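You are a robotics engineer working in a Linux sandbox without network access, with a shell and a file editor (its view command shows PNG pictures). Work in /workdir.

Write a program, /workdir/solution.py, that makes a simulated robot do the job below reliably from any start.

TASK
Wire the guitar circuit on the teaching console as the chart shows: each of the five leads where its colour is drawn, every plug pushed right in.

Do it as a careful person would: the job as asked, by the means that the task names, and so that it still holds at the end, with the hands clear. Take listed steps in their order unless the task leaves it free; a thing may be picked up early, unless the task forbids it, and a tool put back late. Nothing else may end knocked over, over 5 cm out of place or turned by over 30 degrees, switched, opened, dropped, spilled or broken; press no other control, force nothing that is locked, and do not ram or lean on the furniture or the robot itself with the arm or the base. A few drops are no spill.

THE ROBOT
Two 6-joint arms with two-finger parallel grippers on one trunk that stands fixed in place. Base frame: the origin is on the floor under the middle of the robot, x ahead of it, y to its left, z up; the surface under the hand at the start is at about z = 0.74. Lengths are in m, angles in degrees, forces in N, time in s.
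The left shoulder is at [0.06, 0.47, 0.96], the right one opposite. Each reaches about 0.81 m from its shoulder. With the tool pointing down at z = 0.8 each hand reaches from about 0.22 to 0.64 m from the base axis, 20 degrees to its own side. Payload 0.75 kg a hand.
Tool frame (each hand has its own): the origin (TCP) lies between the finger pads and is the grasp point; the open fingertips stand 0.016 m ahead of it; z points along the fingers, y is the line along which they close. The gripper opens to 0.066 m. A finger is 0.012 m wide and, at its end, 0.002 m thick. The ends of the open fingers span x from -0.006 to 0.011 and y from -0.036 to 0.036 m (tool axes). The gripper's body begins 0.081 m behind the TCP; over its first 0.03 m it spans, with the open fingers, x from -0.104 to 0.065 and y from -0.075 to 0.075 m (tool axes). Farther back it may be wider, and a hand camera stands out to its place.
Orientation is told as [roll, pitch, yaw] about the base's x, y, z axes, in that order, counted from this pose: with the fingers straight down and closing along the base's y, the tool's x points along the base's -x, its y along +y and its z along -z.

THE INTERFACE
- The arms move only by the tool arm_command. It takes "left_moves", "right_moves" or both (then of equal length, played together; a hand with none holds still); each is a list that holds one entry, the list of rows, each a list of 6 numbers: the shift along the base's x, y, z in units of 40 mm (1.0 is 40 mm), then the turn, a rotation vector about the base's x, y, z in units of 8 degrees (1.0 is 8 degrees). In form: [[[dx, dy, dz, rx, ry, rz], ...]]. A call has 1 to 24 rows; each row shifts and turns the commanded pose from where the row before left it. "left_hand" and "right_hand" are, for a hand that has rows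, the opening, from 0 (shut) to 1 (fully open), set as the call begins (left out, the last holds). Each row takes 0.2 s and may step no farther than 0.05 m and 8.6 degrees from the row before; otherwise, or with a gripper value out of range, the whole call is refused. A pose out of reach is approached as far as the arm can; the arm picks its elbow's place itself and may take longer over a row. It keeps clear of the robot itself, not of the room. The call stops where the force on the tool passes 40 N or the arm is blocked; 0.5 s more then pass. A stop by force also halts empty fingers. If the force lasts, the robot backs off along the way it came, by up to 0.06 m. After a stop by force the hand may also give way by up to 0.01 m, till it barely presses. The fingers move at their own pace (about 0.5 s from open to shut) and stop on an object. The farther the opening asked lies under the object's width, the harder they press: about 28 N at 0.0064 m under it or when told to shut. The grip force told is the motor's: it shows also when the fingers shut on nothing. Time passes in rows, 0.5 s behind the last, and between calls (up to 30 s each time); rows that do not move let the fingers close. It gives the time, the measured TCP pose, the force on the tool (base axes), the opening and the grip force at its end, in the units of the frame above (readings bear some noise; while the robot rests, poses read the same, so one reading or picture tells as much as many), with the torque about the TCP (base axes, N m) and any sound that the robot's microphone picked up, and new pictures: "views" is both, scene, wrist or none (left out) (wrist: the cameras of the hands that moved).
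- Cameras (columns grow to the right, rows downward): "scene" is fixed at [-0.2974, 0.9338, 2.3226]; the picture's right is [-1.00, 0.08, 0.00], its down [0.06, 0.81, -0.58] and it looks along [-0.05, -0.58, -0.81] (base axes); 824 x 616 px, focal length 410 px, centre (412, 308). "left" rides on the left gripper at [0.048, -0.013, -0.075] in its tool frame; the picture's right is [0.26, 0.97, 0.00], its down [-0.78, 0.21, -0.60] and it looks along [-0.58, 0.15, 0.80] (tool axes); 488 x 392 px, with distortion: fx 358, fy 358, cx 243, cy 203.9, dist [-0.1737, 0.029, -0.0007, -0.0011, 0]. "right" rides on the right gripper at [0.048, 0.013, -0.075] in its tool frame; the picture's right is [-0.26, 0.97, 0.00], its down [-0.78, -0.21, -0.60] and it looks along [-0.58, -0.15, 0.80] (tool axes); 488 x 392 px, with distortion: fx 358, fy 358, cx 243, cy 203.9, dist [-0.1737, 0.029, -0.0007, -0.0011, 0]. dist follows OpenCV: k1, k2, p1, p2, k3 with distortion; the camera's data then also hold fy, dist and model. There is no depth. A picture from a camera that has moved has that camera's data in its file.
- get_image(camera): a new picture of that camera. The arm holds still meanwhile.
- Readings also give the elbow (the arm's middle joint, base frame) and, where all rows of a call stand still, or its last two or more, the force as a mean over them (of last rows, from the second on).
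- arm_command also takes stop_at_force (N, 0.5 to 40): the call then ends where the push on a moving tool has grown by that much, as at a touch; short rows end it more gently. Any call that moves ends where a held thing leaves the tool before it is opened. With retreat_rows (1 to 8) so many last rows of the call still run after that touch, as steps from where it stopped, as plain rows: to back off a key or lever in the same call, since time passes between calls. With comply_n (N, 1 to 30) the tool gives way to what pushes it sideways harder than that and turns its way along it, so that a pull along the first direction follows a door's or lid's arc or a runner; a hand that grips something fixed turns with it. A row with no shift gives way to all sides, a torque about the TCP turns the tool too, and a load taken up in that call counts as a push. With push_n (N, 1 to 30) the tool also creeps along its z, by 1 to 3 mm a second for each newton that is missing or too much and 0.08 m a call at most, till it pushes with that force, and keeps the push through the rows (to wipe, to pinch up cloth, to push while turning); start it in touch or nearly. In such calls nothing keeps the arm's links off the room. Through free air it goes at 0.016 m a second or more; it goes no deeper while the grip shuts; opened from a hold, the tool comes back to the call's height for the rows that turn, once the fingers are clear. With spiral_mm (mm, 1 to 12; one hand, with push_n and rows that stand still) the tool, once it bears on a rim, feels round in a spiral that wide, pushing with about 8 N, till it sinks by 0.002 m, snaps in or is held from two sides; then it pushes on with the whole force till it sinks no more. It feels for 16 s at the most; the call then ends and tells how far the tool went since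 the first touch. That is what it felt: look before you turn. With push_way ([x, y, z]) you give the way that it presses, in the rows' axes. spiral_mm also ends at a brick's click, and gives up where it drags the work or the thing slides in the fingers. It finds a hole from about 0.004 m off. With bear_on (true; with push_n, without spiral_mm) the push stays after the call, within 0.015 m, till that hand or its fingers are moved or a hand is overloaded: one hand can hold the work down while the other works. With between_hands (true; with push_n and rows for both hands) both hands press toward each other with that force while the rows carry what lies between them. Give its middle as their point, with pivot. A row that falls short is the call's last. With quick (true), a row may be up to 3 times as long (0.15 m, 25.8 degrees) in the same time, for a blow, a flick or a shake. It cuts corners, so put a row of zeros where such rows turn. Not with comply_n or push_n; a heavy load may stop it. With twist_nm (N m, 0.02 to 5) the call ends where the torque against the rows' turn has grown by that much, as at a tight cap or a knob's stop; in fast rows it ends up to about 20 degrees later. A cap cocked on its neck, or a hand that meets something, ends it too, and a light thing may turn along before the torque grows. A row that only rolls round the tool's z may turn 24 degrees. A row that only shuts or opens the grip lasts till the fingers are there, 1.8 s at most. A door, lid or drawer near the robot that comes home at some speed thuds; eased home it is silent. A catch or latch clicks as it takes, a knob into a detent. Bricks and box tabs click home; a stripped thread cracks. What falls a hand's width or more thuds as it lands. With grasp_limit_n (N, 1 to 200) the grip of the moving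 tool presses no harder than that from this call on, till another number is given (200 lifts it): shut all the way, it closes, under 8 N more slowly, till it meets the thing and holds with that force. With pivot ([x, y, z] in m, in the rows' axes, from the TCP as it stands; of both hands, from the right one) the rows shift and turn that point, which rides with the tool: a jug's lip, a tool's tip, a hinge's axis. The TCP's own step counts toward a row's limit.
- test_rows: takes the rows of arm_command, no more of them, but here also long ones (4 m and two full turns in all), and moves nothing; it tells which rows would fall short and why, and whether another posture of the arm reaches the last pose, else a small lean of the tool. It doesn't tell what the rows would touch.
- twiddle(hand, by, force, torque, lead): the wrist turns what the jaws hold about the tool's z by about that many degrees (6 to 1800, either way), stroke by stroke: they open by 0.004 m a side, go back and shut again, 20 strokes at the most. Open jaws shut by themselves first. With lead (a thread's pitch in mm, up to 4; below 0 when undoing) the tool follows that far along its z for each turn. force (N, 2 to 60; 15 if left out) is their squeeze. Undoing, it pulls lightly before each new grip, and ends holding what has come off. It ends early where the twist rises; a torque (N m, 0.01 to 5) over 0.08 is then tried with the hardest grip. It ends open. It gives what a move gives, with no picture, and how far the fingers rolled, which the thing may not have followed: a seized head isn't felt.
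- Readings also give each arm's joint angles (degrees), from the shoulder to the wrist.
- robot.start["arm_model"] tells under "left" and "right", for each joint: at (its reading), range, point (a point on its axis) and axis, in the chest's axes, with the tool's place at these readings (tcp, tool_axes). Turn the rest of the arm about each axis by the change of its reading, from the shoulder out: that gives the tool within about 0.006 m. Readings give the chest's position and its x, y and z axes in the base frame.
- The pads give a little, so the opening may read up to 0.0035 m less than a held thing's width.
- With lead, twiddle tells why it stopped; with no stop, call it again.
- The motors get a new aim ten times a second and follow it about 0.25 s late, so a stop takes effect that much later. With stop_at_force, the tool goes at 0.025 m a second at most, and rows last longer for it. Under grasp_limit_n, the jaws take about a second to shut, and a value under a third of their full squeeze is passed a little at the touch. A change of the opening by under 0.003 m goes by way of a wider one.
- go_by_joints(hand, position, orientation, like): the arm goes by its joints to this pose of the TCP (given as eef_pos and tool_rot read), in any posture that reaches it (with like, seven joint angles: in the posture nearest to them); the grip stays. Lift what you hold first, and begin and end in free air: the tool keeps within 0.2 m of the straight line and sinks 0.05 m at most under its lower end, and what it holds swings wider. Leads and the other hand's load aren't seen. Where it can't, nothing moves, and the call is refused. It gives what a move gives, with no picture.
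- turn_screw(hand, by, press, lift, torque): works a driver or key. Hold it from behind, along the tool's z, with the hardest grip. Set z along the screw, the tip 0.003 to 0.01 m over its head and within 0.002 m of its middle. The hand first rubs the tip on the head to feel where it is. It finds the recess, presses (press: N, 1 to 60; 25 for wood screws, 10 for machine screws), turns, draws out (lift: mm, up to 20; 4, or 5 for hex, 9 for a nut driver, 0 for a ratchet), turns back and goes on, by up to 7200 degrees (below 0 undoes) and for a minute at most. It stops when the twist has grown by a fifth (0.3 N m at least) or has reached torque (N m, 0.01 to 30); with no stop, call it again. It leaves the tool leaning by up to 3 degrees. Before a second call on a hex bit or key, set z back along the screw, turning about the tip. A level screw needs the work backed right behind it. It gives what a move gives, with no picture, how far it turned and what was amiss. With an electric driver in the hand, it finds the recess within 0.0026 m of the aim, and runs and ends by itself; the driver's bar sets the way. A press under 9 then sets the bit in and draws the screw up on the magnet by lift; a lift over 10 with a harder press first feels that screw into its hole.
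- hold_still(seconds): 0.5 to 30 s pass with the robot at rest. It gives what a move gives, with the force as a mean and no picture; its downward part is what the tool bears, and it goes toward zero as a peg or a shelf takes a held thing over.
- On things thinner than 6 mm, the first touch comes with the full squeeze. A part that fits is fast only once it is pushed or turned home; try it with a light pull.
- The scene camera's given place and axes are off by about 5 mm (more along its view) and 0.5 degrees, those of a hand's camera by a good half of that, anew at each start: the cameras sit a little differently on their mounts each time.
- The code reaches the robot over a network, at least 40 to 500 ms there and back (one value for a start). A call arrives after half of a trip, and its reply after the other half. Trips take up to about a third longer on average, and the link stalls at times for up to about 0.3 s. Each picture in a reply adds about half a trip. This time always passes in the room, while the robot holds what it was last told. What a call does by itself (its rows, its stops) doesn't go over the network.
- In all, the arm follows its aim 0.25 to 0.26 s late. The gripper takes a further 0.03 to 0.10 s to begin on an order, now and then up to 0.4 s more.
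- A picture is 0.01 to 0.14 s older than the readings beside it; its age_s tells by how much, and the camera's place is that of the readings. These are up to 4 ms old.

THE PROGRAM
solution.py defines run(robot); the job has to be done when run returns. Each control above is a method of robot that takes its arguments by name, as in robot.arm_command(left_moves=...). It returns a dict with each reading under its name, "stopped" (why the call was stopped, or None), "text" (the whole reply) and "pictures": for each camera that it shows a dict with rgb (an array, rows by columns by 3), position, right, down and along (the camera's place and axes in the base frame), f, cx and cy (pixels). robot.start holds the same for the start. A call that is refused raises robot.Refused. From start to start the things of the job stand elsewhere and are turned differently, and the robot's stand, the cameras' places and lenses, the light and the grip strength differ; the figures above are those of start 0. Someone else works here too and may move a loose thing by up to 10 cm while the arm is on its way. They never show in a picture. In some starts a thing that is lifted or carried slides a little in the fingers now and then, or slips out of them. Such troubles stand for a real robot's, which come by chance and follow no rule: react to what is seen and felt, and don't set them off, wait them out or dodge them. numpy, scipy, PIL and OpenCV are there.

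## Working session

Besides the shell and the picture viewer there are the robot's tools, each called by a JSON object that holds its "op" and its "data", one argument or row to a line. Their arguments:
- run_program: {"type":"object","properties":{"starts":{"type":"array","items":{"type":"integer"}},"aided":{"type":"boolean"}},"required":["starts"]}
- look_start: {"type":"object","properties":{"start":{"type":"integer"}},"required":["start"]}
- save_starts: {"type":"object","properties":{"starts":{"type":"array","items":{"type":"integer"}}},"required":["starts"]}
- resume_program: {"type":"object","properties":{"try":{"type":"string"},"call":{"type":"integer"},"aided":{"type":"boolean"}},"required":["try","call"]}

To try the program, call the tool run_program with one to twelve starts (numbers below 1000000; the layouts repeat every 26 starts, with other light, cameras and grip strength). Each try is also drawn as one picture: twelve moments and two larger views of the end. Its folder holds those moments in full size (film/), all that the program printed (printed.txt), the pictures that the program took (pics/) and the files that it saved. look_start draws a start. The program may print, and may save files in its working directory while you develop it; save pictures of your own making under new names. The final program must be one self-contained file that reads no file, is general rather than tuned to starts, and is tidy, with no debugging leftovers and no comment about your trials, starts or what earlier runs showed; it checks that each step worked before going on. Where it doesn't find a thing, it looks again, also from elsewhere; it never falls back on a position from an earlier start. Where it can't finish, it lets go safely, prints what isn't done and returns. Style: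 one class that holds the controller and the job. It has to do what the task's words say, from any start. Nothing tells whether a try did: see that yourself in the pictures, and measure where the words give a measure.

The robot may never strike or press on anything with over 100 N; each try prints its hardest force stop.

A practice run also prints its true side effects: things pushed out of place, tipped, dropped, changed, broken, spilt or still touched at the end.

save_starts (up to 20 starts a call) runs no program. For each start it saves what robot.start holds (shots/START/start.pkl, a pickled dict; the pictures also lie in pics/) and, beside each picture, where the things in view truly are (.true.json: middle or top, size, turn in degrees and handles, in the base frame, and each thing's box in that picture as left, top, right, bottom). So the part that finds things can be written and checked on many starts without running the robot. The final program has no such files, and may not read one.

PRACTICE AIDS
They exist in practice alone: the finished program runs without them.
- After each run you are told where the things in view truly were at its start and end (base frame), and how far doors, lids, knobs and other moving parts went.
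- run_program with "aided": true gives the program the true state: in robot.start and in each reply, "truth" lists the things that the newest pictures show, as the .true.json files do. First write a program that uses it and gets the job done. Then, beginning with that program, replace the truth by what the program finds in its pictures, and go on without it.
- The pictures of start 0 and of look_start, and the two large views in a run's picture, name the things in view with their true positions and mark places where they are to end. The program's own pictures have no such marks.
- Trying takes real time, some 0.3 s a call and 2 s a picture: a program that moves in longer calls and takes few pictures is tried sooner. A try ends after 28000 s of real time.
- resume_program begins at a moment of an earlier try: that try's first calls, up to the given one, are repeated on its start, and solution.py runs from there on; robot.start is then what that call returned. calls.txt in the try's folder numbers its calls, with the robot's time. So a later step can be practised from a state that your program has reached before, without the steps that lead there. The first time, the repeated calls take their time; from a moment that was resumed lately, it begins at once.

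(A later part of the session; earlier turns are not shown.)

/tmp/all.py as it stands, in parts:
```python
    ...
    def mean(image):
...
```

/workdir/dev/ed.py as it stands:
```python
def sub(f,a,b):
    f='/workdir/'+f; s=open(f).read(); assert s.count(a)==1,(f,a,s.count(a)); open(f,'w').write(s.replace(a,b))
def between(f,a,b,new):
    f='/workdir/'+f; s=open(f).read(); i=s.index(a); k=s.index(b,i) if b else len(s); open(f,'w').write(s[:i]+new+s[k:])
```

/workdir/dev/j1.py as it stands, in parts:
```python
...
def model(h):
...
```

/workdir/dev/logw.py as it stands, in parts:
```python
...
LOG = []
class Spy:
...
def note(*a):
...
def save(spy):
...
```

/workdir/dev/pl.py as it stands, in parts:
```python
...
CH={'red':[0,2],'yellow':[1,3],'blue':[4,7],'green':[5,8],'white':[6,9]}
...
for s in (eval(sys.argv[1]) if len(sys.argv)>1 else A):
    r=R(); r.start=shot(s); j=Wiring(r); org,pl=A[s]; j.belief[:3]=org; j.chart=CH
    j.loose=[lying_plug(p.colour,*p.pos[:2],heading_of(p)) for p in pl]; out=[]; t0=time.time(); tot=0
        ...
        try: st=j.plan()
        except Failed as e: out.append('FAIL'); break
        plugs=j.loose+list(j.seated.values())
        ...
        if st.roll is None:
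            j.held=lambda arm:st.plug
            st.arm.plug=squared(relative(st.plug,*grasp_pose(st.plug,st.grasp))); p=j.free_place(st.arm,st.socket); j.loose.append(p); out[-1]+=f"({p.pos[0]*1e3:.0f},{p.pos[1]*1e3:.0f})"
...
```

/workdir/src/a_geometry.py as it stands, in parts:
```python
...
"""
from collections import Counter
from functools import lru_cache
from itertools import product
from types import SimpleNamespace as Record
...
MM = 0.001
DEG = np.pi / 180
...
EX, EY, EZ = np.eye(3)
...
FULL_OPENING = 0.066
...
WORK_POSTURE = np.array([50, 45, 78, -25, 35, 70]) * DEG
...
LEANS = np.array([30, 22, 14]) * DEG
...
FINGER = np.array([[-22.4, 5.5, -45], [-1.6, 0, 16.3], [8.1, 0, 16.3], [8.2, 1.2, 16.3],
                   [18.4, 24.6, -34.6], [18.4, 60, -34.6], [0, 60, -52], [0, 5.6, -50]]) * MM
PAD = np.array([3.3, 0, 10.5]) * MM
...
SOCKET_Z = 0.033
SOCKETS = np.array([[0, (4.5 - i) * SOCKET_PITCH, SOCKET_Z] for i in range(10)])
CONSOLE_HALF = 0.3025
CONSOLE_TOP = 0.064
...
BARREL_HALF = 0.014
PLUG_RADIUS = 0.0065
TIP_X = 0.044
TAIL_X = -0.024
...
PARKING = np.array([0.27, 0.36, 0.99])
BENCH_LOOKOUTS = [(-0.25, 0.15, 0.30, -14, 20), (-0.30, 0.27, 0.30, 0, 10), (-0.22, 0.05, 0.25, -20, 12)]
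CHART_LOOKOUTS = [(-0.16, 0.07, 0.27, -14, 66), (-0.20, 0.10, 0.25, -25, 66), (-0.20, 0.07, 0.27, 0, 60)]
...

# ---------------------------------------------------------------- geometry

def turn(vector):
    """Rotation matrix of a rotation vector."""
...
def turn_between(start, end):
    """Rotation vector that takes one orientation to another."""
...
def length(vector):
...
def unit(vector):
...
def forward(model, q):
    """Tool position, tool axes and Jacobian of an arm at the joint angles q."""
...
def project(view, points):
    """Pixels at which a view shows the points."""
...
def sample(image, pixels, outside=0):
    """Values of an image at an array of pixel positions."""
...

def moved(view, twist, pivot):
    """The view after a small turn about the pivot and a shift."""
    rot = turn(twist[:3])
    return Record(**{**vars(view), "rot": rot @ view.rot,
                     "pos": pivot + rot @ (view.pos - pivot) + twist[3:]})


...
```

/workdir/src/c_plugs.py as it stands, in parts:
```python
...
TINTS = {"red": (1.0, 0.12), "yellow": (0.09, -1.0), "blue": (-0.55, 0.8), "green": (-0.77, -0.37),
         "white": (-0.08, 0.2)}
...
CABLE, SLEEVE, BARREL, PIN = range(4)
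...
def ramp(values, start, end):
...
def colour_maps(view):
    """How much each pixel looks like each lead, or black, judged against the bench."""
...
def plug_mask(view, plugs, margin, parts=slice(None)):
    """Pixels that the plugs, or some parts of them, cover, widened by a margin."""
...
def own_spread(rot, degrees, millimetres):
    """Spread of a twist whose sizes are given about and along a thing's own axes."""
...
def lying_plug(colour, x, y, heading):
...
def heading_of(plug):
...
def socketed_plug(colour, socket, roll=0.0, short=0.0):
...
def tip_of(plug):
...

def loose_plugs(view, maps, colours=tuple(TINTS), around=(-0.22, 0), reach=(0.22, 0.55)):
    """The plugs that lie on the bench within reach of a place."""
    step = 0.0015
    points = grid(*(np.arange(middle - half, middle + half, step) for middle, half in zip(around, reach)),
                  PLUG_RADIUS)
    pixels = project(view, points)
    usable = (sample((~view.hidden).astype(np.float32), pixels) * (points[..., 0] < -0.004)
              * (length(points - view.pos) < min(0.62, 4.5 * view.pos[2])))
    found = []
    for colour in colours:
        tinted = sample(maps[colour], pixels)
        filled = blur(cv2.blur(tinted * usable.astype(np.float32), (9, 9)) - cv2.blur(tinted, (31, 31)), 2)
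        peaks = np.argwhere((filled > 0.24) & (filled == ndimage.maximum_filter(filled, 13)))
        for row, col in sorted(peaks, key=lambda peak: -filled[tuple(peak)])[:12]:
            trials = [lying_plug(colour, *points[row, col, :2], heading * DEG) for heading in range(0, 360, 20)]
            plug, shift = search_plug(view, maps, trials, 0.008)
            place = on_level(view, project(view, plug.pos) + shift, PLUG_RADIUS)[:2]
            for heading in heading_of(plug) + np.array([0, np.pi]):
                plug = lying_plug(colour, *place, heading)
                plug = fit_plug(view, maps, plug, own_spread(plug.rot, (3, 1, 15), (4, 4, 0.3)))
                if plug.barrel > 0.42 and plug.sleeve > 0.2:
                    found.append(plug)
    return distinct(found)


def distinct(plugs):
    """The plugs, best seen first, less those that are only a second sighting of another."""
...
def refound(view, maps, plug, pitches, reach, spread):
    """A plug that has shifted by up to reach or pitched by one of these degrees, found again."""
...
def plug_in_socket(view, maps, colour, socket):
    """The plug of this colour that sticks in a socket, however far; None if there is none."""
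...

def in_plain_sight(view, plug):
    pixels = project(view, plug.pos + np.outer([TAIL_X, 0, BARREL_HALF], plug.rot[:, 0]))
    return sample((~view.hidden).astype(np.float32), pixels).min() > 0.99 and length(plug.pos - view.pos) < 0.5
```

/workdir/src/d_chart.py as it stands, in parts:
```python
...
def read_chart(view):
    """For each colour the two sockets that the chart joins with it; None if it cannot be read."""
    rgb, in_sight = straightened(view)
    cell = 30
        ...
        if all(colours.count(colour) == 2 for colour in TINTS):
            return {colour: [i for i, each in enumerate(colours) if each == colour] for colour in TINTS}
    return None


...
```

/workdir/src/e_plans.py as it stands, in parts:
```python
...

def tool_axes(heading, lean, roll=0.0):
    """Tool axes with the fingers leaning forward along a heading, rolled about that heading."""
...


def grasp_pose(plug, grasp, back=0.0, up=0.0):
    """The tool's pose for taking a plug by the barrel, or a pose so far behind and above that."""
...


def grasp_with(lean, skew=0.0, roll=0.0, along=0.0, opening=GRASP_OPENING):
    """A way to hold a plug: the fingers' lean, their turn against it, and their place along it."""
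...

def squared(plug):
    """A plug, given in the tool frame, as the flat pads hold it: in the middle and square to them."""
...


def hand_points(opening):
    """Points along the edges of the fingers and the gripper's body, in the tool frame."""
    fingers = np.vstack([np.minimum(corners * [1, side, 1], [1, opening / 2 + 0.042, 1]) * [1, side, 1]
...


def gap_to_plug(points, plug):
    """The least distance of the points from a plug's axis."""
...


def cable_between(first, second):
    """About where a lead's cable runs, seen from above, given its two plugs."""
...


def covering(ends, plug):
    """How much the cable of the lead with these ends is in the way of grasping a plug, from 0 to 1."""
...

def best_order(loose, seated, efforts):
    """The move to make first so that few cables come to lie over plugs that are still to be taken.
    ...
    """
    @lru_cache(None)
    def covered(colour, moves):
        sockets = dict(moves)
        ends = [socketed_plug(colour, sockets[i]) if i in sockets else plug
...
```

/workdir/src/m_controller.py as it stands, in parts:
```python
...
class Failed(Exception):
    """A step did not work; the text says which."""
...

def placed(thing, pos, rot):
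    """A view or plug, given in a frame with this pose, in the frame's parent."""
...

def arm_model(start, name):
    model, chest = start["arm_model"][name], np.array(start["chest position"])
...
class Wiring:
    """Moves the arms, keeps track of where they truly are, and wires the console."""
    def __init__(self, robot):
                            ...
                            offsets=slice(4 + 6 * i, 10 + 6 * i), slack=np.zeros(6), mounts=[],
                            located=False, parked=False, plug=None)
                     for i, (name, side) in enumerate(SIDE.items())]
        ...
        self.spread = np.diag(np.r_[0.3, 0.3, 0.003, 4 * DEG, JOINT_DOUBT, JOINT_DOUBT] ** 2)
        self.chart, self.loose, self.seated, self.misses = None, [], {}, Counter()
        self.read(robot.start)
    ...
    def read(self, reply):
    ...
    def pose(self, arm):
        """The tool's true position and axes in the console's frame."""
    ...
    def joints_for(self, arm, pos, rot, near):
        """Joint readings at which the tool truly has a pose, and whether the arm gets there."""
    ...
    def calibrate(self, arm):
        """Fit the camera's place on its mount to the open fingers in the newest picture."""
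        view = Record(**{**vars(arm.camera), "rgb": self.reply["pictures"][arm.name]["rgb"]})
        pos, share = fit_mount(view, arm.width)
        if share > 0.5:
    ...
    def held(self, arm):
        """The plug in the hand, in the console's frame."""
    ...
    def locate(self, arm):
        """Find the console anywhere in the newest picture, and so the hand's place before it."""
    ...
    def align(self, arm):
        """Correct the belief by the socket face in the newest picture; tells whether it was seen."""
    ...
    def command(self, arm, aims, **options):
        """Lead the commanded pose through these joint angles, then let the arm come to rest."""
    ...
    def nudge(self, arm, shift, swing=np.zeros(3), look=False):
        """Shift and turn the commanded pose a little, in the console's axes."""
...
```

View /workdir/dev/v.png

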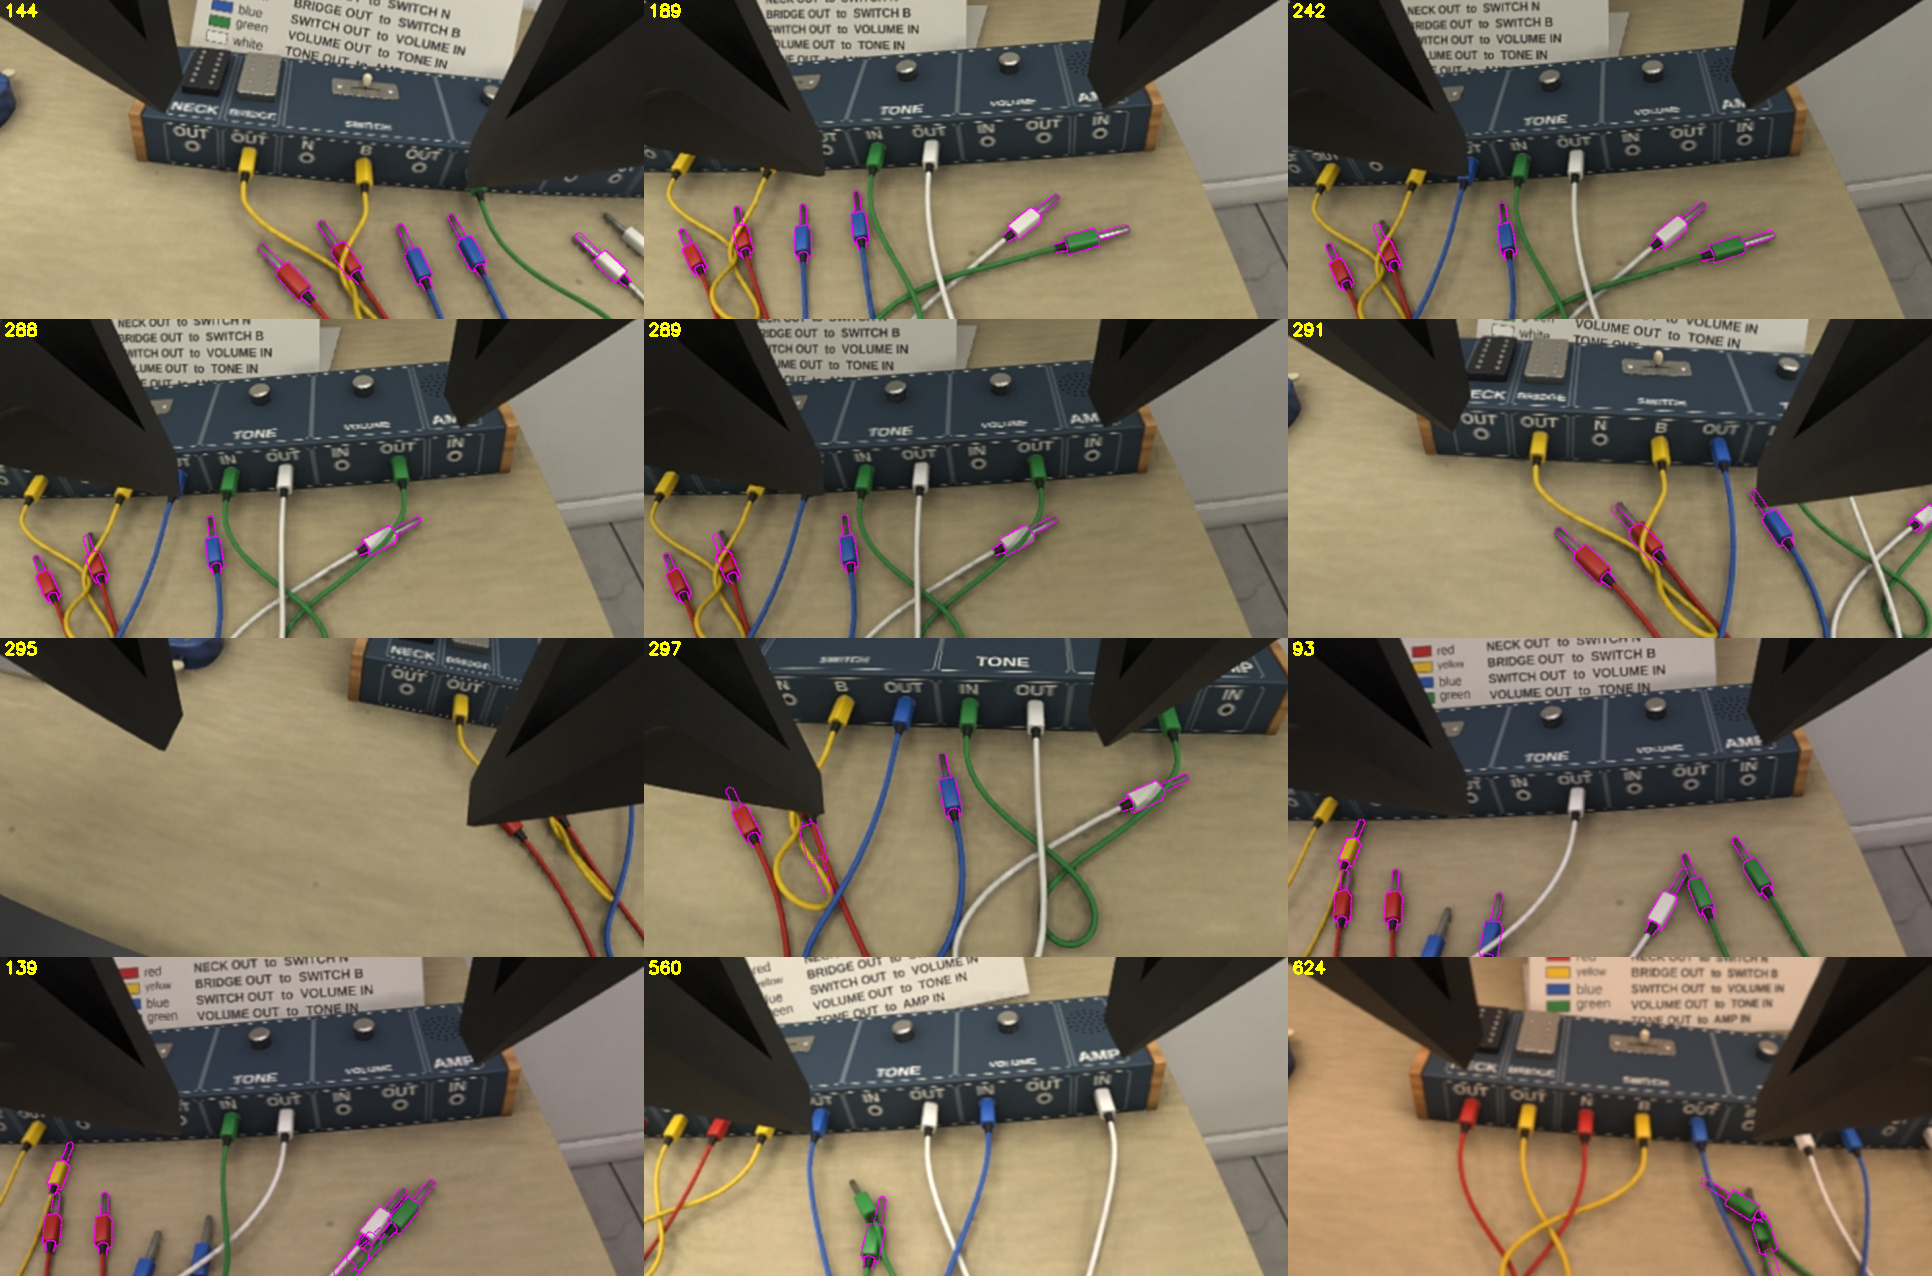

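```bash
cd /workdir/dev; python3 - <<'E'
from ed import *
f='src/a_geometry.py'
between(f,"BENCH_LOOKOUTS =","\n\n# ---------------------------------------------------------------- geometry",'''OVERVIEW = (-0.25, 0.15, 0.30, -14, 20)
BENCH_LOOKOUTS = [(-0.27, 0.15, 0.30, -14, 12), (-0.14, 0.20, 0.22, -8, 12), (-0.33, 0.17, 0.28, -10, 4),
                  (-0.16, 0.06, 0.20, -10, 15), (-0.22, 0.30, 0.22, -35, 12), OVERVIEW]
CHART_LOOKOUTS = [(-0.16, 0.07, 0.27, -14, 66), (-0.20, 0.10, 0.25, -25, 66), (-0.20, 0.07, 0.27, 0, 60)]
GRASP_OPENING = 0.020
OVER_BARREL = 0.0115
CARRY_Z = 0.058
# What it is worth to spare a plug the detour of being laid down elsewhere first.
RELAY_COST = 2.5
MOST_STEPS = 40
''')
sub(f,"from collections import Counter\n","from collections import Counter\nfrom contextlib import suppress\n")
sub(f,'''def moved(view, twist, pivot):
    """The view after a small turn about the pivot and a shift."""
    rot = turn(twist[:3])
    return Record(**{**vars(view), "rot": rot @ view.rot,
                     "pos": pivot + rot @ (view.pos - pivot) + twist[3:]})
''','''def changed(record, **changes):
    return Record(**{**vars(record), **changes})


def moved(thing, twist, pivot):
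    """A view or plug after a turn about the pivot and a shift."""
    rot = turn(twist[:3])
    return changed(thing, rot=rot @ thing.rot, pos=pivot + rot @ (thing.pos - pivot) + twist[3:])


def placed(thing, pos, rot):
    """A view or plug, given in a frame with this pose, in the frame's parent."""
    return changed(thing, pos=pos + rot @ thing.pos, rot=rot @ thing.rot)


def relative(thing, pos, rot):
    """A view or plug in the frame with this pose."""
    return placed(thing, -rot.T @ pos, rot.T)
''')
f='src/m_controller.py'
between(f,"def placed(","def arm_model","")
sub(f,'''        view = Record(**{**vars(arm.camera), "rgb": self.reply["pictures"][arm.name]["rgb"]})
        pos, share''','''        view = changed(arm.camera, rgb=self.reply["pictures"][arm.name]["rgb"])
        pos, share''')
sub(f,'''        view = Record(**{**vars(arm.camera), "rgb": self.reply["pictures"][arm.name]["rgb"]})
        view.fingers''','''        view = changed(arm.camera, rgb=self.reply["pictures"][arm.name]["rgb"])
        view.fingers''')
sub(f,"self.chart, self.loose, self.seated, self.misses = None, [], {}, Counter()",'''# The colour that belongs in each socket, the plugs on the bench and those in sockets.
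        self.chart, self.loose, self.seated = {}, [], {}
        self.doubtful, self.inspected, self.misses, self.bench = set(), set(), Counter(), None''')
sub(f,"located=False, parked=False, plug=None)","located=False, parked=False, informed=False, plug=None)")
f='src/d_chart.py'
sub(f,'"""For each colour the two sockets that the chart joins with it; None if it cannot be read."""','"""For each socket the colour that the chart draws to it; None if it cannot be read."""')
sub(f,"return {colour: [i for i, each in enumerate(colours) if each == colour] for colour in TINTS}","return dict(enumerate(colours))")
f='src/c_plugs.py'
sub(f,'''def loose_plugs(''','''def points_along(plug, start=TAIL_X, end=TIP_X):
    return plug.pos + np.outer(np.linspace(start, end, 12), plug.rot[:, 0])


def loose_plugs(''')
between(f,"def in_plain_sight",None,'''def in_plain_sight(view, plug):
    pixels = project(view, points_along(plug, TAIL_X, BARREL_HALF))
    return sample((~view.hidden).astype(np.float32), pixels).min() > 0.99 and length(plug.pos - view.pos) < 0.55


def other_cables(view, maps, plug):
    """How much each pixel looks like a lead, this plug itself left out."""
    tail = changed(plug, pos=plug.pos - 0.012 * plug.rot[:, 0])
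    own = {"white": plug_mask(view, [plug], 3, slice(PIN, None)), plug.colour: plug_mask(view, [plug, tail], 6)}
    return np.max([np.where(own.get(colour, False), 0, maps[colour]) for colour in TINTS], axis=0)
''')
f='src/e_plans.py'
between(f,"def grasp_pose","def squared",'''def grasp_with(lean, skew=0.0, roll=0.0, along=0.0):
    """A way to hold a plug: the fingers' lean, their turn against it, and their place along it."""
    return Record(lean=lean, skew=skew, roll=roll, along=along, aside=0.0,
                  opening=GRASP_OPENING + 0.014 * abs(np.sin(skew)))


def barrel_grasps(lean):
    """Grasps with which a plug can be plugged in, each with its cost."""
    return [(abs(skew) / 20, grasp_with(lean, skew * DEG)) for skew in (0, -15, 15, -30, 30)]


def shifting_grasps():
    """Grasps of barrel, sleeve, cable or pin with which a plug can be laid elsewhere, with their costs."""
    ways = [(lean, skew) for lean in (*LEANS[::2], 0) for skew in (0, -30, 30)] + [(0, 150), (0, 180), (0, 210)]
    return [(cost + 0.8 * (not lean) + abs(skew) / 100, grasp_with(lean, skew * DEG, along=along * MM))
            for cost, along in ((0, 0), (0.3, -19), (0.6, -32), (0.8, 28)) for lean, skew in ways]


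def grasp_pose(plug, grasp, up=0.0):
    """The tool's pose for taking a plug, or the pose so much higher on the way to it."""
    rot, upright = tool_axes(heading_of(plug) + grasp.skew, grasp.lean, grasp.roll), tool_axes(0, grasp.lean)
    height = 0.001 - PLUG_RADIUS - (FINGER[1:4] @ upright[2]).min()
    offset = [-0.0016 - PAD @ upright[0] - up * np.tan(grasp.lean), grasp.aside, height + up]
    return plug.pos + grasp.along * plug.rot[:, 0] + rot @ upright.T @ offset, rot


def landings(view, cables, plug, grasp):
    """Places over a plug where the shut fingers might come down, with how badly cables hinder that."""
    def hindrance(landing, ups, sides):
        ends = np.vstack([np.linspace(FINGER[1], FINGER[2], 5) + side * EY for side in sides])
        points = [pos + ends @ rot.T for pos, rot in (grasp_pose(plug, landing, up) for up in ups)]
        return sample(cables, project(view, np.array(points))).mean()

    wide = grasp.opening / 2 + 0.001
    for along in {grasp.along, *np.arange(-36, 31, 6) * MM}:
        landing, slide = changed(grasp, along=along), grasp.along - along
        cost = 1.5 * hindrance(landing, (0.002, 0.007, 0.012), (-wide, wide)) + max(6 * slide, -12 * slide)
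        for aside in np.array([0, -5, 5, -9, 9]) * MM:
            landing = changed(landing, aside=aside)
            yield cost + 12 * abs(aside) + 3 * hindrance(landing, np.linspace(0.012, 0.036, 5), (-MM, MM)), landing


def lies_under(view, cables, plug):
    """Whether a cable may be lying across a plug."""
    above = points_along(plug) + np.array([0.005, 0.015, 0.03])[:, None, None] * EZ
    return sample(cables, project(view, above)).mean() > 0.04


''')
sub(f,'''def hand_points(opening):
    """Points along the edges of the fingers and the gripper's body, in the tool frame."""''','''@lru_cache
def hand_points(opening):
    """Points along the edges of the fingers and the gripper's body, in the tool frame."""''')
between(f,"def gap_to_plug","def cable_between",'''def gap_to_plug(points, plug, tail=TAIL_X):
    """The least distance of the points from a plug's axis."""
    local = (points - plug.pos) @ plug.rot
    local[:, 0] -= np.clip(local[:, 0], tail, TIP_X)
    return length(local).min()


''')
between(f,"def best_order",None,'''def tangling(plug, partner, socket, other_socket):
    """The harm in taking a lead's first plug to a socket: crossing the other twists the lead, and
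    closing in on the other drags that along."""
    side = np.sign(partner.pos[1] - plug.pos[1])
    crossing = side * (SOCKETS[other_socket] - SOCKETS[socket])[1] < 0
    return 2.0 * crossing + 1.5 * float(ramp(side * (SOCKETS[socket] - plug.pos)[1], 0.005, 0.045))


def best_order(loose, seated, efforts):
    """The move to make first so that few cables come to lie over plugs that are still to be taken.

    A move is a loose plug's number and a socket; efforts tells what each costs by itself.
    Plugs far out to the side go early, before other cables can sweep them off the bench.
    """
    @lru_cache(None)
    def covered(colour, moves):
        sockets = dict(moves)
        ends = [socketed_plug(colour, sockets[i]) if i in sockets else plug
                for i, plug in enumerate(loose) if plug.colour == colour]
        ends += [plug for plug in seated if plug.colour == colour]
        return np.array([covering(ends, plug) for plug in loose])

    @lru_cache(None)
    def rest(done):
        cover = sum(covered(colour, moves) for colour, moves in zip(TINTS, done)).tolist()
        choices = []
        for lead, moves in enumerate(done):
            for move in options[lead]:
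                if all(move[0] != number and move[1] != socket for number, socket in moves):
                    after = (*done[:lead], tuple(sorted(moves + (move,))), *done[lead + 1:])
                    cost = efforts[move] + cover[move[0]] + exposed[move[0]] * sum(map(len, done))
                    choices.append((cost + (not moves) * as_first.get(move, 0) + 0.98 * rest(after)[0], move))
        return min(choices, default=(0, None))

    exposed = [0.3 * float(ramp(abs(plug.pos[1]), 0.22, 0.28)) for plug in loose]
    options = [[move for move in efforts if loose[move[0]].colour == colour] for colour in TINTS]
    as_first = {(number, socket): tangling(loose[number], loose[partner], socket, other)
                for moves in options for (number, socket), (partner, other) in product(moves, moves)
                if number != partner and socket != other}
    return rest(((),) * len(TINTS))[1]
''')
E
cat > ../src/n_job.py <<'E'

    def grip(self, arm, opening):
        """Set the fingers' opening with the arm at rest."""
        for _ in range(3):
            with suppress(Failed):
                return self.command(arm, [arm.aim], **{f"{arm.name}_hand": opening / FULL_OPENING})
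        raise Failed(f"the {arm.name} fingers are blocked")

    def travel(self, arm, pos, rot, **options):
        """Take the raised hand to a pose, with the other hand out of its way."""
        for other in self.arms:
            if other is not arm and not other.parked:
                self.park(other)
        arm.parked = False
        self.move(arm, pos, rot, pace=0.04, **options)

    def park(self, arm):
        back = turn(-self.belief[3] * EZ)
        self.move(arm, back @ (PARKING * [1, arm.side, 1] - self.belief[:3]), back @ tool_axes(0, 10 * DEG),
                  pace=0.04)
        arm.parked = True

    def bring_tip(self, arm, tip, rot, **options):
        """Move the held plug so that it has these axes and its tip is at this place."""
        tool_rot = rot @ arm.plug.rot.T
        self.move(arm, tip - tool_rot @ tip_of(arm.plug), tool_rot, **options)

    # ------------------------------------------------------------ looking

    def look_from(self, arm, x, y, z, heading, lean):
        """Take a picture from a lookout, or from as near to it as the arm reaches."""
        pos, rot = np.array([x, arm.side * y, z]), tool_axes(arm.side * heading * DEG, lean * DEG)
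        stretch = self.stretch(arm, pos, rot)
        pos -= max(length(stretch) - 0.575, 0) * unit(stretch * [1, 1, 0])
        self.travel(arm, pos, rot, opening=FULL_OPENING, look=True)
        self.calibrate(arm)

    def find_face(self, arm):
        """Align the hand with the console, seeking that afresh if it is not where it is believed."""
        return (arm.located and self.align(arm)) or (self.locate(arm) and self.align(arm))

    def survey(self, arm, lookout):
        """Look over bench and sockets, and bring the lists of plugs up to date."""
        self.look_from(arm, *lookout)
        if self.find_face(arm):
            self.check_sockets(arm, self.chart, 0.004)
        elif not arm.located:
            return
        view = self.view(arm)
        maps = colour_maps(view)
        missing = Counter(2 * list(TINTS)) - Counter(plug.colour for plug in self.seated.values())
        seen = loose_plugs(view, maps, list(missing))
        # A plug that was seen earlier counts for more than a faint sighting, and less than a clear one.
        older = [changed(plug, score=1.3) for plug in self.loose if not in_plain_sight(view, plug)]
        self.loose = []
        for plug in distinct(seen + older):
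            if missing[plug.colour] > 0:
                missing[plug.colour] -= 1
                self.loose.append(plug)
        self.bench, arm.informed = (view, maps), True

    def check_sockets(self, arm, sockets, tolerance):
        """Note from the newest picture which sockets hold a plug; gives those where it is right in."""
        view = self.view(arm)
        view.hidden = view.fingers
        maps, sound = colour_maps(view), set()
        for socket in sockets:
            if not in_plain_sight(view, socketed_plug(None, socket)):
                continue
            plug = plug_in_socket(view, maps, self.chart[socket], socket)
            note("socket", socket, plug and float((SOCKETS[socket, 0] - BARREL_HALF - plug.pos[0]) * 1e3))
            if plug is None:
                self.seated.pop(socket, None)
                self.doubtful.discard(socket)
            elif socket not in self.seated or plug.pos[0] < -BARREL_HALF - tolerance:
                self.seated[socket] = plug
                self.doubtful.add(socket)
            else:
                sound.add(socket)
        return sound

    def get_bearings(self):
        """Find the console with both hands, and read the chart."""
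        self.find_face(self.arms[0])
        for lookout, arm in product([OVERVIEW] + BENCH_LOOKOUTS, self.arms):
            if lookout is OVERVIEW or not arm.located:
                self.survey(arm, lookout)
        if not all(arm.located for arm in self.arms):
            raise Failed("the console cannot be found")
        for lookout, arm in product(CHART_LOOKOUTS, self.arms[::-1]):
            self.look_from(arm, *lookout)
            self.chart = read_chart(self.view(arm)) or {}
            if self.chart:
                return
        raise Failed("the chart cannot be read")

    def search(self):
        """Look from more and more places till a plug that can be taken is seen."""
        for lookout, arm in product(BENCH_LOOKOUTS, sorted(self.arms, key=lambda arm: arm.parked)):
            self.survey(arm, lookout)
            if self.doubtful or self.plan():
                return True
        return False

    # ------------------------------------------------------------ planning

    def stretch(self, arm, pos, rot):
        """The way from the shoulder to the wrist at a pose."""
        wrist = self.belief[:3] + turn(self.belief[3] * EZ) @ (pos - 0.2 * rot[:, 2])
        return wrist - arm.model.points[1]

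    def strain(self, arm, pos, rot):
        """The cost of working at a pose: it grows as the arm stretches or the wrist straightens."""
        stretch = length(self.stretch(arm, pos, rot))
        if stretch > 0.59 or rot[1, 1] < np.cos(115 * DEG):
            return np.inf
        q, reached = self.joints_for(arm, pos, rot, WORK_POSTURE)
        bend = q[4] * np.cos(q[3]) / DEG
        if not reached or bend < 6 or np.abs(q[:, None] - arm.model.limits).min() < 6 * DEG:
            return np.inf
        return (max(stretch - 0.52, 0) / 0.055) ** 3 + (max(22 - bend, 0) / 12) ** 2

    def crowding(self, plug, grasp):
        """The cost of what the hand comes near as it lands over a plug and closes on it."""
        poses = [(0, grasp_pose(plug, grasp, OVER_BARREL)), (grasp.opening, grasp_pose(plug, grasp))]
        points = np.vstack([pos + hand_points(opening) @ rot.T for opening, (pos, rot) in poses])
        over_console = (points[:, 0] > -0.003) & (np.abs(points[:, 1]) < CONSOLE_HALF + 0.005)
        if (over_console & (points[:, 2] < CONSOLE_TOP + np.where(points[:, 0] > 0.02, 0.025, 0.005))).any():
            return np.inf
        fixed = [gap_to_plug(points, other, TAIL_X - 0.012) for other in self.seated.values()
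                 if length(other.pos - plug.pos) > 0.005]
        free = [gap_to_plug(points, other) for other in self.loose if other is not plug]
        return 4 * ramp(np.array(fixed), 0.012, 0.005).sum() + 0.6 * ramp(np.array(free), 0.01, 0.004).sum()

    def best_grasp(self, arm, plug, grasps):
        """Of these grasps the best for this hand to take a lying plug with, as a step with its cost."""
        best = Record(cost=np.inf)
        for cost, grasp in grasps:
            if cost < best.cost:
                cost += self.strain(arm, *grasp_pose(plug, grasp))
            if cost < best.cost:
                best = cheapest([best, Record(cost=cost + self.crowding(plug, grasp), grasp=grasp)])
        return changed(best, arm=arm, plug=plug)

    def best_roll(self, arm, socket, lean):
        """The best grasp with this hand and lean for plugging into a socket, with its cost."""
        choices, plug = [], socketed_plug(None, socket)
        for roll in -arm.side * np.arange(0, 36, 7) * DEG:
            grasp = grasp_with(lean, roll=roll)
            pos, rot = grasp_pose(plug, grasp)
            cost = max(self.strain(arm, pos + shift, rot) for shift in (0, [-0.085, 0, CARRY_Z - SOCKET_Z]))
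            cost += 0.3 * abs(roll) + 0.5 * (LEANS[0] - lean) + self.crowding(plug, grasp)
            choices.append(Record(cost=cost, arm=arm, grasp=grasp))
        return cheapest(choices)

    def best_hand(self, socket):
        return cheapest(self.best_roll(arm, socket, lean) for arm, lean in product(self.arms, LEANS))

    def plan(self):
        """The next step: which hand takes which plug how, into which socket or back to the bench."""
        ways, steps = list(product(self.arms, LEANS)), {}
        rolls = {socket: [self.best_roll(arm, socket, lean) for arm, lean in ways]
                 for socket in self.chart if socket not in self.seated}
        for number, plug in enumerate(self.loose):
            takes = [self.best_grasp(arm, plug, barrel_grasps(lean)) for arm, lean in ways]
            # A plug that keeps giving trouble is shifted to a better place every other time.
            misses = self.misses[plug.colour]
            for socket in (socket for socket in rolls if self.chart[socket] == plug.colour):
                step = cheapest(changed(take, cost=take.cost + put.cost, roll=put.grasp.roll)
                                for take, put in zip(takes, rolls[socket]))
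                if step.cost > RELAY_COST or misses % 3 == 2:
                    grasps = [(cost + 2 * (misses % 3 == 2 and not grasp.along), grasp)
                              for cost, grasp in shifting_grasps()]
                    relay = cheapest(self.best_grasp(arm, plug, grasps) for arm in self.arms)
                    if relay.cost + RELAY_COST < step.cost + 9 * (misses % 3 == 2):
                        step = changed(relay, cost=relay.cost + RELAY_COST, roll=None)
                if step.cost < np.inf:
                    steps[number, socket] = changed(step, socket=socket)
        efforts = {move: step.cost for move, step in steps.items()}
        return steps.get(best_order(self.loose, list(self.seated.values()), efforts))

    def free_place(self, arm, socket):
        """Where to lay the held plug so that it is easy to take on to its socket."""
        taker, held, (view, maps) = self.best_hand(socket), self.held(arm), self.bench
        hand = relative(Record(pos=np.zeros(3), rot=np.eye(3)), arm.plug.pos, arm.plug.rot)
        best = Record(cost=np.inf, place=lying_plug(held.colour, *held.pos[:2], heading_of(held)))
        for heading, x, y in product(np.array([0, -35, 35, -75, 75]) * DEG, (-0.1, -0.125, -0.075, -0.15),
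                                     np.arange(-0.24, 0.25, 0.015)):
            place = lying_plug(held.colour, x, y, heading)
            axis = points_along(place)
            around = np.vstack([axis + place.rot @ [0, side, up] for side in (-0.012, 0, 0.012) for up in (0, 0.02)])
            cost = 1.5 * abs(heading) + 3 * length(place.pos - held.pos)
            cost += 6 * sample(maps["besides", held.colour], project(view, around), outside=0.2).mean()
            cost += sum(2 * ramp(gap_to_plug(axis, other), 0.035, 0.012) for other in self.loose)
            cost += sum(ramp(abs(y - other.pos[1]), 0.03, 0.01) for other in self.seated.values())
            if cost < best.cost and length(turn_between(held.rot, place.rot)) < 120 * DEG:
                laying = placed(hand, place.pos, place.rot)
                cost += self.strain(arm, laying.pos, laying.rot)
                cost += min(self.strain(taker.arm, *grasp_pose(place, grasp_with(taker.grasp.lean))), 5)
                best = cheapest([best, Record(cost=cost, place=place)])
        return best.place

    # ------------------------------------------------------------ picking up

    def pick(self, arm, plug, grasp):
        """Take a loose plug and lift it.

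        The fingers come down shut and open only just over the plug, so that cables which pass
        there are parted and stay outside the grip.
        """
        self.loose = [other for other in self.loose if other is not plug]
        self.travel(arm, *grasp_pose(plug, changed(grasp, along=-0.006), 0.06), opening=0.04, look=True)
        self.align(arm)
        view = self.view(arm)
        maps = colour_maps(view)
        found = loose_plugs(view, maps, [plug.colour], plug.pos[:2], (0.02, 0.02))
        found = [each for each in found if each.rot[:, 0] @ plug.rot[:, 0] > np.cos(20 * DEG)]
        if not found:
            raise Failed(f"the {plug.colour} plug is no longer there")
        plug, cables = found[0], other_cables(view, maps, found[0])
        note("hover", vars(plug))
        landing = cheapest(Record(cost=cost + self.crowding(plug, landing), grasp=landing)
                           for cost, landing in landings(view, cables, plug, grasp)).grasp
        covered = lies_under(view, cables, plug)
        note("landing", landing.along * 1e3, landing.aside * 1e3, covered)
        self.grip(arm, 0.001)
        self.move(arm, *grasp_pose(plug, landing, OVER_BARREL), pace=0.015)
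        landing = changed(landing, aside=0.0)
        self.move(arm, *grasp_pose(plug, landing, OVER_BARREL), opening=grasp.opening, look=True)
        self.align(arm)
        view = self.view(arm)
        plug = lying_plug(plug.colour, *plug.pos[:2], heading_of(plug))
        plug = refound(view, colour_maps(view), plug, [0], 0.005, own_spread(plug.rot, (3, 1, 5), (3, 3, 1)))
        note("near", vars(plug))
        if plug.barrel < 0.3:
            raise Failed(f"the {plug.colour} plug is no longer there")
        self.move(arm, *grasp_pose(plug, landing, 0.004), pace=0.01)
        if abs(landing.along - grasp.along) > 0.004:
            self.move(arm, *grasp_pose(plug, landing, 0.001), pace=0.01)
        self.move(arm, *grasp_pose(plug, grasp), pace=0.008)
        note("grasp", self.pose(arm)[0] - grasp_pose(plug, grasp)[0])
        self.close_on(arm, plug, (0.001, 0.0105) if grasp.along else (0.0105, 0.014))
        self.lift(arm, 0.045 if covered else 0)

    def close_on(self, arm, plug, widths):
        self.grip(arm, 0)
        if not widths[0] < arm.width < widths[1]:
            raise Failed(f"the fingers did not get a clean hold of the {plug.colour} plug")
        arm.plug = squared(relative(plug, *self.pose(arm)))

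    def lift(self, arm, draw=0.0):
        """Raise the held plug, drawing it back from under the sockets and under cables first."""
        plug, (pos, rot) = self.held(arm), self.pose(arm)
        for share in (1, 0.7, 0.4, 0):
            shift = -share * draw * plug.rot[:, 0] * [1, 1, 0]
            shift[0] = min(shift[0], -0.055 - points_along(plug)[:, 0].max())
            if self.strain(arm, pos + shift + 0.006 * EZ, rot) < np.inf:
                break
        if length(shift) > 0.003:
            self.move(arm, pos + shift + 0.006 * EZ, rot, pace=0.012)
        self.move(arm, pos + shift + (CARRY_Z - plug.pos[2]) * EZ, rot, look=True, pace=0.015)

    def watch_plug(self, arm, reach=0.006):
        """Find how the plug sits between the fingers in the newest picture, and align the hand."""
        if arm.width < 0.009:
            raise Failed(f"the {arm.plug.colour} plug slipped out")
        view = self.view(arm)
        maps = colour_maps(view)
        view.hidden = np.zeros_like(view.hidden)
        guess = placed(squared(arm.plug), *self.pose(arm))
        plug = refound(view, maps, guess, range(-12, 13, 3), reach, own_spread(guess.rot, (2, 4, 0.7), (3, 0.3, 2)))
        arm.plug = relative(plug, *self.pose(arm))
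        ok = self.align(arm)
        note("held", vars(arm.plug), ok)
        along, _, up = (PAD - arm.plug.pos) @ arm.plug.rot
        if plug.barrel < 0.45 or plug.sleeve < 0.4 or not (-0.012 < along < 0.005 and abs(up) < 0.008):
            raise Failed(f"the {plug.colour} plug sits badly between the fingers")

    def lay_down(self, arm, place):
        self.bring_tip(arm, np.r_[tip_of(place)[:2], CARRY_Z], place.rot, pace=0.02)
        self.bring_tip(arm, tip_of(place) + 0.001 * EZ, place.rot, pace=0.015)
        self.let_go(arm)

    def let_go(self, arm):
        """Open the fingers a little and draw the hand away along them."""
        self.grip(arm, max(0.023, arm.width + 0.004))
        arm.plug = None
        pos, rot = self.pose(arm)
        self.move(arm, pos - (0.05 if pos[2] > SOCKET_Z else 0.07) * rot[:, 2], rot, look=True, pace=0.015)

    # ------------------------------------------------------------ plugging in

    def approach(self, arm, hole, rot, stations):
        for gap, rise in stations:
            self.bring_tip(arm, hole + [-gap, 0, rise], rot, look=True, pace=0.01)
            self.watch_plug(arm)
            note("tip", tip_of(self.held(arm)) - hole, turn_between(rot, self.held(arm).rot))

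    def enter(self, arm, hole, rot):
        """Creep the tip into a hole, steering all the way; tells the force read in free motion, or None."""
        forces, behind = [], 0
        for _ in range(25):
            tip = tip_of(self.held(arm))
            error = (tip - hole) * [0, 1, 1]
            if tip[0] > 0.007:
                return np.median(forces[-5:], axis=0)
            if behind > 0.005 or (tip[0] > -0.0015 and length(error) > 0.003):
                break
            step = np.interp(length(error), [0.0007, 0.002], [0.0015, 0.0006]) if tip[0] < 0.0025 else 0.002
            self.nudge(arm, step * EX - (0.7 if tip[0] < 0.002 else 0.4) * error)
            behind = max(behind + 0.8 * step - tip_of(self.held(arm))[0] + tip[0], 0) if tip[0] > -0.002 else 0
            forces.append(arm.force)
            note("enter", tip_of(self.held(arm)) - hole, turn_between(rot, self.held(arm).rot), behind * 1e3)
        return None

    def push_home(self, arm, socket, rot, free):
        """Push the held plug in, giving way to side forces, till it goes no farther; then let it go."""
        snapped, still, lead = False, 0, arm.aim - arm.q
        outward = unit((forward(arm.model, arm.q)[0] - arm.model.points[1]) * [1, 1, 0])
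        give = (np.diag([0.8, 0.8, 0.6]) - 0.68 * np.outer(outward, outward)) * MM
        for _ in range(50):
            plug = self.held(arm)
            shift = give @ ((arm.force - free) * [0, 1, 1])
            shift[0] = min(shift[0] + 0.002, 0.004) * ramp(length(arm.force), 35, 25)
            with suppress(Failed):
                self.nudge(arm, shift, 0.7 * turn_between(plug.rot, rot))
            snapped = snapped or "snap" in str(self.reply.get("heard"))
            note("push", tip_of(self.held(arm)) - SOCKETS[socket], turn_between(rot, self.held(arm).rot), snapped)
            still = still + 1 if (self.held(arm).pos - plug.pos)[0] < 0.0003 else 0
            if arm.width < 0.009 or still >= (1 if snapped else 10):
                break
        self.seated[socket] = changed(self.held(arm), pos=socketed_plug(None, socket).pos, rot=rot)
        self.doubtful.add(socket)
        self.command(arm, [arm.q + lead])
        self.let_go(arm)
        self.align(arm)
        if not self.check_sockets(arm, [socket], 0.0015 if snapped else 0.001):
            raise Failed(f"the {self.chart[socket]} plug is not seen right in")
        self.doubtful.discard(socket)

    def plug_in(self, arm, socket, roll):
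        hole, rot = SOCKETS[socket], turn(roll * EX)
        self.watch_plug(arm, 0.009)
        self.bring_tip(arm, np.r_[-0.055, hole[1], CARRY_Z], rot, pace=0.02)
        self.approach(arm, hole, rot, [(0.04, 0.012)])
        for aside in ((0, 0), (0, 0), (0, -1.5), (0, 1.5), (1.5, 0), (-1.5, 0)):
            aim = hole + np.r_[0, aside] * MM
            self.approach(arm, aim, rot, [(0.024, 0.004), (0.015, 0.001), (0.008, 0)])
            free = self.enter(arm, aim, rot)
            if free is not None:
                return self.push_home(arm, socket, rot, free)
            self.nudge(arm, -0.012 * EX)
        raise Failed(f"the {arm.plug.colour} plug does not find its socket")

    def inspect(self, socket):
        """Look closely at the plug in a socket, and push it home if it is not right in."""
        way = self.best_hand(socket)
        arm, grasp = way.arm, way.grasp
        self.travel(arm, *grasp_pose(self.seated[socket], grasp, 0.05), opening=0.04, look=True)
        self.align(arm)
        if self.check_sockets(arm, [socket], 0.001):
            self.doubtful.discard(socket)
        elif socket in self.seated:
            plug = changed(self.seated[socket], rot=turn(grasp.roll * EX))
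            self.move(arm, *grasp_pose(plug, grasp, 0.015), opening=0.024, look=True, pace=0.015)
            self.align(arm)
            for up in (0.005, 0):
                self.move(arm, *grasp_pose(plug, grasp, up), pace=0.01)
            free = arm.force
            self.close_on(arm, plug, (0.0105, 0.016))
            self.push_home(arm, socket, plug.rot, free)
        self.inspected.add(socket)

    # ------------------------------------------------------------ the job

    def take(self, step):
        """Carry out a planned step."""
        begun(self, step)
        self.inspected.clear()
        for arm in self.arms:
            arm.informed = False
        self.misses[step.plug.colour] += 1
        self.pick(step.arm, step.plug, step.grasp)
        if step.roll is None:
            self.lay_down(step.arm, self.free_place(step.arm, step.socket))
        else:
            self.plug_in(step.arm, step.socket, step.roll)
            self.misses[step.plug.colour] = 0

    def recover(self):
        """After a failed step: put down what is held, and raise the hands."""
        for arm in self.arms:
            with suppress(Failed):
                if arm.plug and arm.width > 0.001 and tip_of(self.held(arm))[0] < 0.005:
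                    socket = next(socket for socket, colour in self.chart.items()
                                  if colour == arm.plug.colour and socket not in self.seated)
                    self.lift(arm)
                    self.lay_down(arm, self.free_place(arm, socket))
            if arm.plug or self.pose(arm)[0][2] < CONSOLE_TOP:
                try:
                    self.let_go(arm)
                except Failed:
                    self.read(self.robot.arm_command(**{f"{arm.name}_moves": [[[-0.2, 0, 0.5, 0, 0, 0]] * 4]}))
                    arm.aim, arm.plug = arm.q, None

    def work(self):
        """Do what is needed next; tells whether anything is left that can be done."""
        unchecked = self.doubtful or (len(self.seated) == len(SOCKETS) and self.seated.keys() - self.inspected)
        if unchecked:
            for socket in sorted(unchecked):
                self.inspect(socket)
            return True
        if len(self.seated) == len(SOCKETS):
            return False
        if not any(arm.informed for arm in self.arms):
            self.survey(min(self.arms, key=lambda arm: arm.parked), BENCH_LOOKOUTS[0])
        step = self.plan()
        for arm in self.arms:
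            incomplete = len(self.loose) + len(self.seated) < len(SOCKETS)
            if not arm.informed and (incomplete or (step and step.arm is arm)):
                self.survey(arm, BENCH_LOOKOUTS[0])
                step = self.plan()
        if self.doubtful:
            return True
        if step is None:
            return self.search()
        self.take(step)
        return True

    def wire(self):
        """Do the whole job, and say what is not done."""
        try:
            self.get_bearings()
        except Failed as trouble:
            print(f"Not done: no lead is plugged in, as {trouble}.")
            return
        for _ in range(MOST_STEPS):
            try:
                if not self.work():
                    break
            except Failed as trouble:
                print(f"  {len(LOG)}: {trouble}")
                self.recover()
        for arm in self.arms:
            with suppress(Failed):
                self.park(arm)
        for socket, colour in self.chart.items():
            if socket not in self.seated or socket in self.doubtful:
                print(f"Not done: the {colour} plug is not right in socket {socket + 1} from the left.")
E
python3 - <<'E'
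from ed import *
sub('src/e_plans.py','def tool_axes(','''def cheapest(choices):
    return min(choices, key=lambda choice: choice.cost)


def tool_axes(''')
sub('dev/pl.py',"j.chart=CH","j.chart={k:c for c in CH for k in CH[c]}")
sub('dev/pl.py',"        except Failed as e: out.append('FAIL'); break","        except Failed as e: st=None\n        if st is None: out.append('FAIL'); break")
sub('dev/pl.py',"            j.held=lambda","            j.bench=(j.view(j.arms[0]),colour_maps(j.view(j.arms[0]))); j.held=lambda")
E
cat > s5.py <<'E'
def begun(j,s):
    note("step",s.plug.colour,s.socket)
    print(len(LOG),f"{s.arm.name[0]}{s.plug.colour[0].upper()}{s.socket if s.roll is not None else '~'}",end=' ')
def run(robot):
    spy = Spy(robot); t0=time.time()
    try:
        j = spy.job = Wiring(spy); j.wire(); print('|',len(j.seated),round(time.time()-t0))
    finally: save(spy)
E
(python3 pl.py "range(13)" > /tmp/a.txt 2>&1 &  python3 pl.py "range(13,26)" > /tmp/b.txt 2>&1; wait); cat /tmp/a.txt /tmp/b.txt | sed 's/:0\.[0-4]//g'
```

```text
26 [0.54 0.04 0.74] dict_keys(['colour', 'pos', 'rot'])
0 y0.04 lY3/L14 lY1/L14 rW9/L22 rB7:1.2/s15 rW6 rG5 rG8/c0.8 lB4 lR0/L22 lR2/c1.0 19s
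1 y-0.16 lY3 lY1 rW6/L14 rB7/L14 rG5:0.5/L14 rW9/L14 rG8:0.5/L14 rB4/L22 lR0:1.1/s-15 rR2/c0.9/L22 17s
2 y-0.06 lY3/L22 lY1/L14 rG5 rG8/L22 rW9/L14 rW6/c0.4/L22 rB7/c0.7 rB4:0.5/c0.1 lR0/c0.6/L22 lR2/c0.8 15s
3 y-0.06 lY3/L14 lY1/L14 rG5 rG8/L14 rW6/L22 rW9/L14 lR0/c0.7 lR2/c0.2 rB4 rB7/c1.0 16s
4 y-0.01 rG5/L14 rG8/L14 lY3/L14 lY1/L14 rW6 lR0/L22 rW9/L22 rB7/c0.9 lB4 lR2/c1.0/L22 17s
5 y-0.16 lY3:0.9 lY1/L22 rG5/L14 rG8/L14 rW9/L14 rB7/c0.4/L22 lR0:1.1/s-15 rR2/c1.0 rB4 rW6/c0.8/L22 15s
6 y0.04 rG5:0.5/L22 rG8/L14 lY3/L22 lY1/L14 rW9/L22 lR0/L22 rW6 lB4/L22 lR2/c1.0 rB7:0.8/c0.7 14s
7 y-0.06 lY3/L22 lY1/L22 rG5 rG8/L22 rW9/L22 rB4 lR0/c0.5 lR2/c0.4 rB7/c1.0/L22 rW6 14s
8 y-0.16 rG5/L14 rG8/L14 lY3:1.1/c0.2 lY1/L22 lR0 rW9/L14 rW6/L22 rB7/c0.1/L22 rB4/c0.1 rR2/c0.7 14s
9 y-0.16 rG5:0.5/L14 rG8/L14 lY3:0.9 lR0 lY1/c0.2 rB4 rW6/L14 rW9/L14 rR2/c0.6 rB7/c1.0/L22 15s
10 y-0.06 lY3 lY1 rB4 rG5 rG8/L22 rW9/L22 lR0/c0.1 rB7/c0.4 rW6 lR2:1.0/c1.0/s-15 12s
11 y-0.06 lY3/L22 lY1/L22 rG5/L14 rG8/L14 rW6/L22 rW9/L22 lR0/c0.3 rB7/c0.3 lR2/c0.4 lB4:0.8/c0.2 12s
12 y-0.06 lY3/L22 lY1/L22 rG5/L14 rG8/L14 lR0/L22 rW9/L14 rB7 rW6/c0.2/L22 rB4/c0.8 lR2/c1.0 12s
26 [0.54 0.04 0.74] dict_keys(['colour', 'pos', 'rot'])
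13 y-0.06 lY3/L14 lY1/L14 rG5/L14 rG8/L14 lR0 rW9/L22 rB7/c0.7 rB4 rW6/c0.5 lR2/c1.0 17s
14 y-0.06 rG5/L14 rG8/L14 lY3/L22 lY1/L14 rW6 lR0/L22 rB4 rW9/c0.3/L22 rB7/c1.0 lR2/c1.0 16s
15 y-0.16 lY3:0.9 lY1 rG5/L14 rG8/L14 rB4 rW6/L22 rW9/L14 rB7/c1.0/L22 lR0:1.7/s-30 rR2/c1.0 16s
16 y-0.01 lY3/L22 lY1/L14 rG5/L14 rG8/L14 rW6 rW9/L22 lB4 lR0/c0.1/L22 rB7/c0.7 lR2/c1.0/L22 17s
17 y-0.01 lY3/L22 lY1/L14 rG5/L14 rG8/L14 rW6 rW9/L22 lB4 lR0/c0.3/L14 lR2/c0.8/L22 rB7/c1.0 15s
18 y-0.11 lY3:0.6/L22 lY1/L22 rW9/L14 rB7/L22 rW6/L14 rG5/c0.2/L14 rG8/c0.8/L14 rB4 lR0:0.5/L22 rR2:0.5/c0.9 15s
19 y0.04 lY3/L22 lY1/L14 rW9/L22 rB7 rG5/L22 rG8/c1.0/L14 lB4 lR0/L22 rW6 lR2/c1.0/L22 14s
20 y0.04 rG8 lY3/L22 lY1/L14 rW9/L22 lB4 lR0/c0.1/L22 rW6/c0.1 rB7/c0.1 lR2/c0.8 FAIL 13s
21 y-0.06 lY3 lY1 rB4 rG5/L22 rG8/L14 rW6/L22 lR0/c0.2 rW9/c0.2/L14 rB7/c1.0 lR2:1.0/c1.0/s-15 14s
22 y-0.11 lY3:0.6/L22 lY1/L14 rG5/L14 rG8/L14 rW6/L22 rB4/c0.1 lR0/c0.2 rW9/c0.1/L14 rB7/c0.9/L22 rR2:0.6/c0.6 14s
23 y0.04 lY3/L22 lY1/L14 rG5 rG8/L22 lB4 rW9/L22 lR0/L22 rW6 lR2/c0.9/L14 rB7:1.6/c1.0/s15 13s
24 y-0.06 lY3/L22 lY1/L22 rG5/L14 rG8/L14 rW6 rW9/L22 rB7 rB4/c0.2 lR0/c0.3 lR2/c0.7 12s
25 y-0.01 lY3/L14 lY1/L14 rG5/L22 rG8/L14 rW9/L22 rW6 rB7 lR0/c0.4/L22 lR2/c0.6 lB4/c0.5 12s
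```

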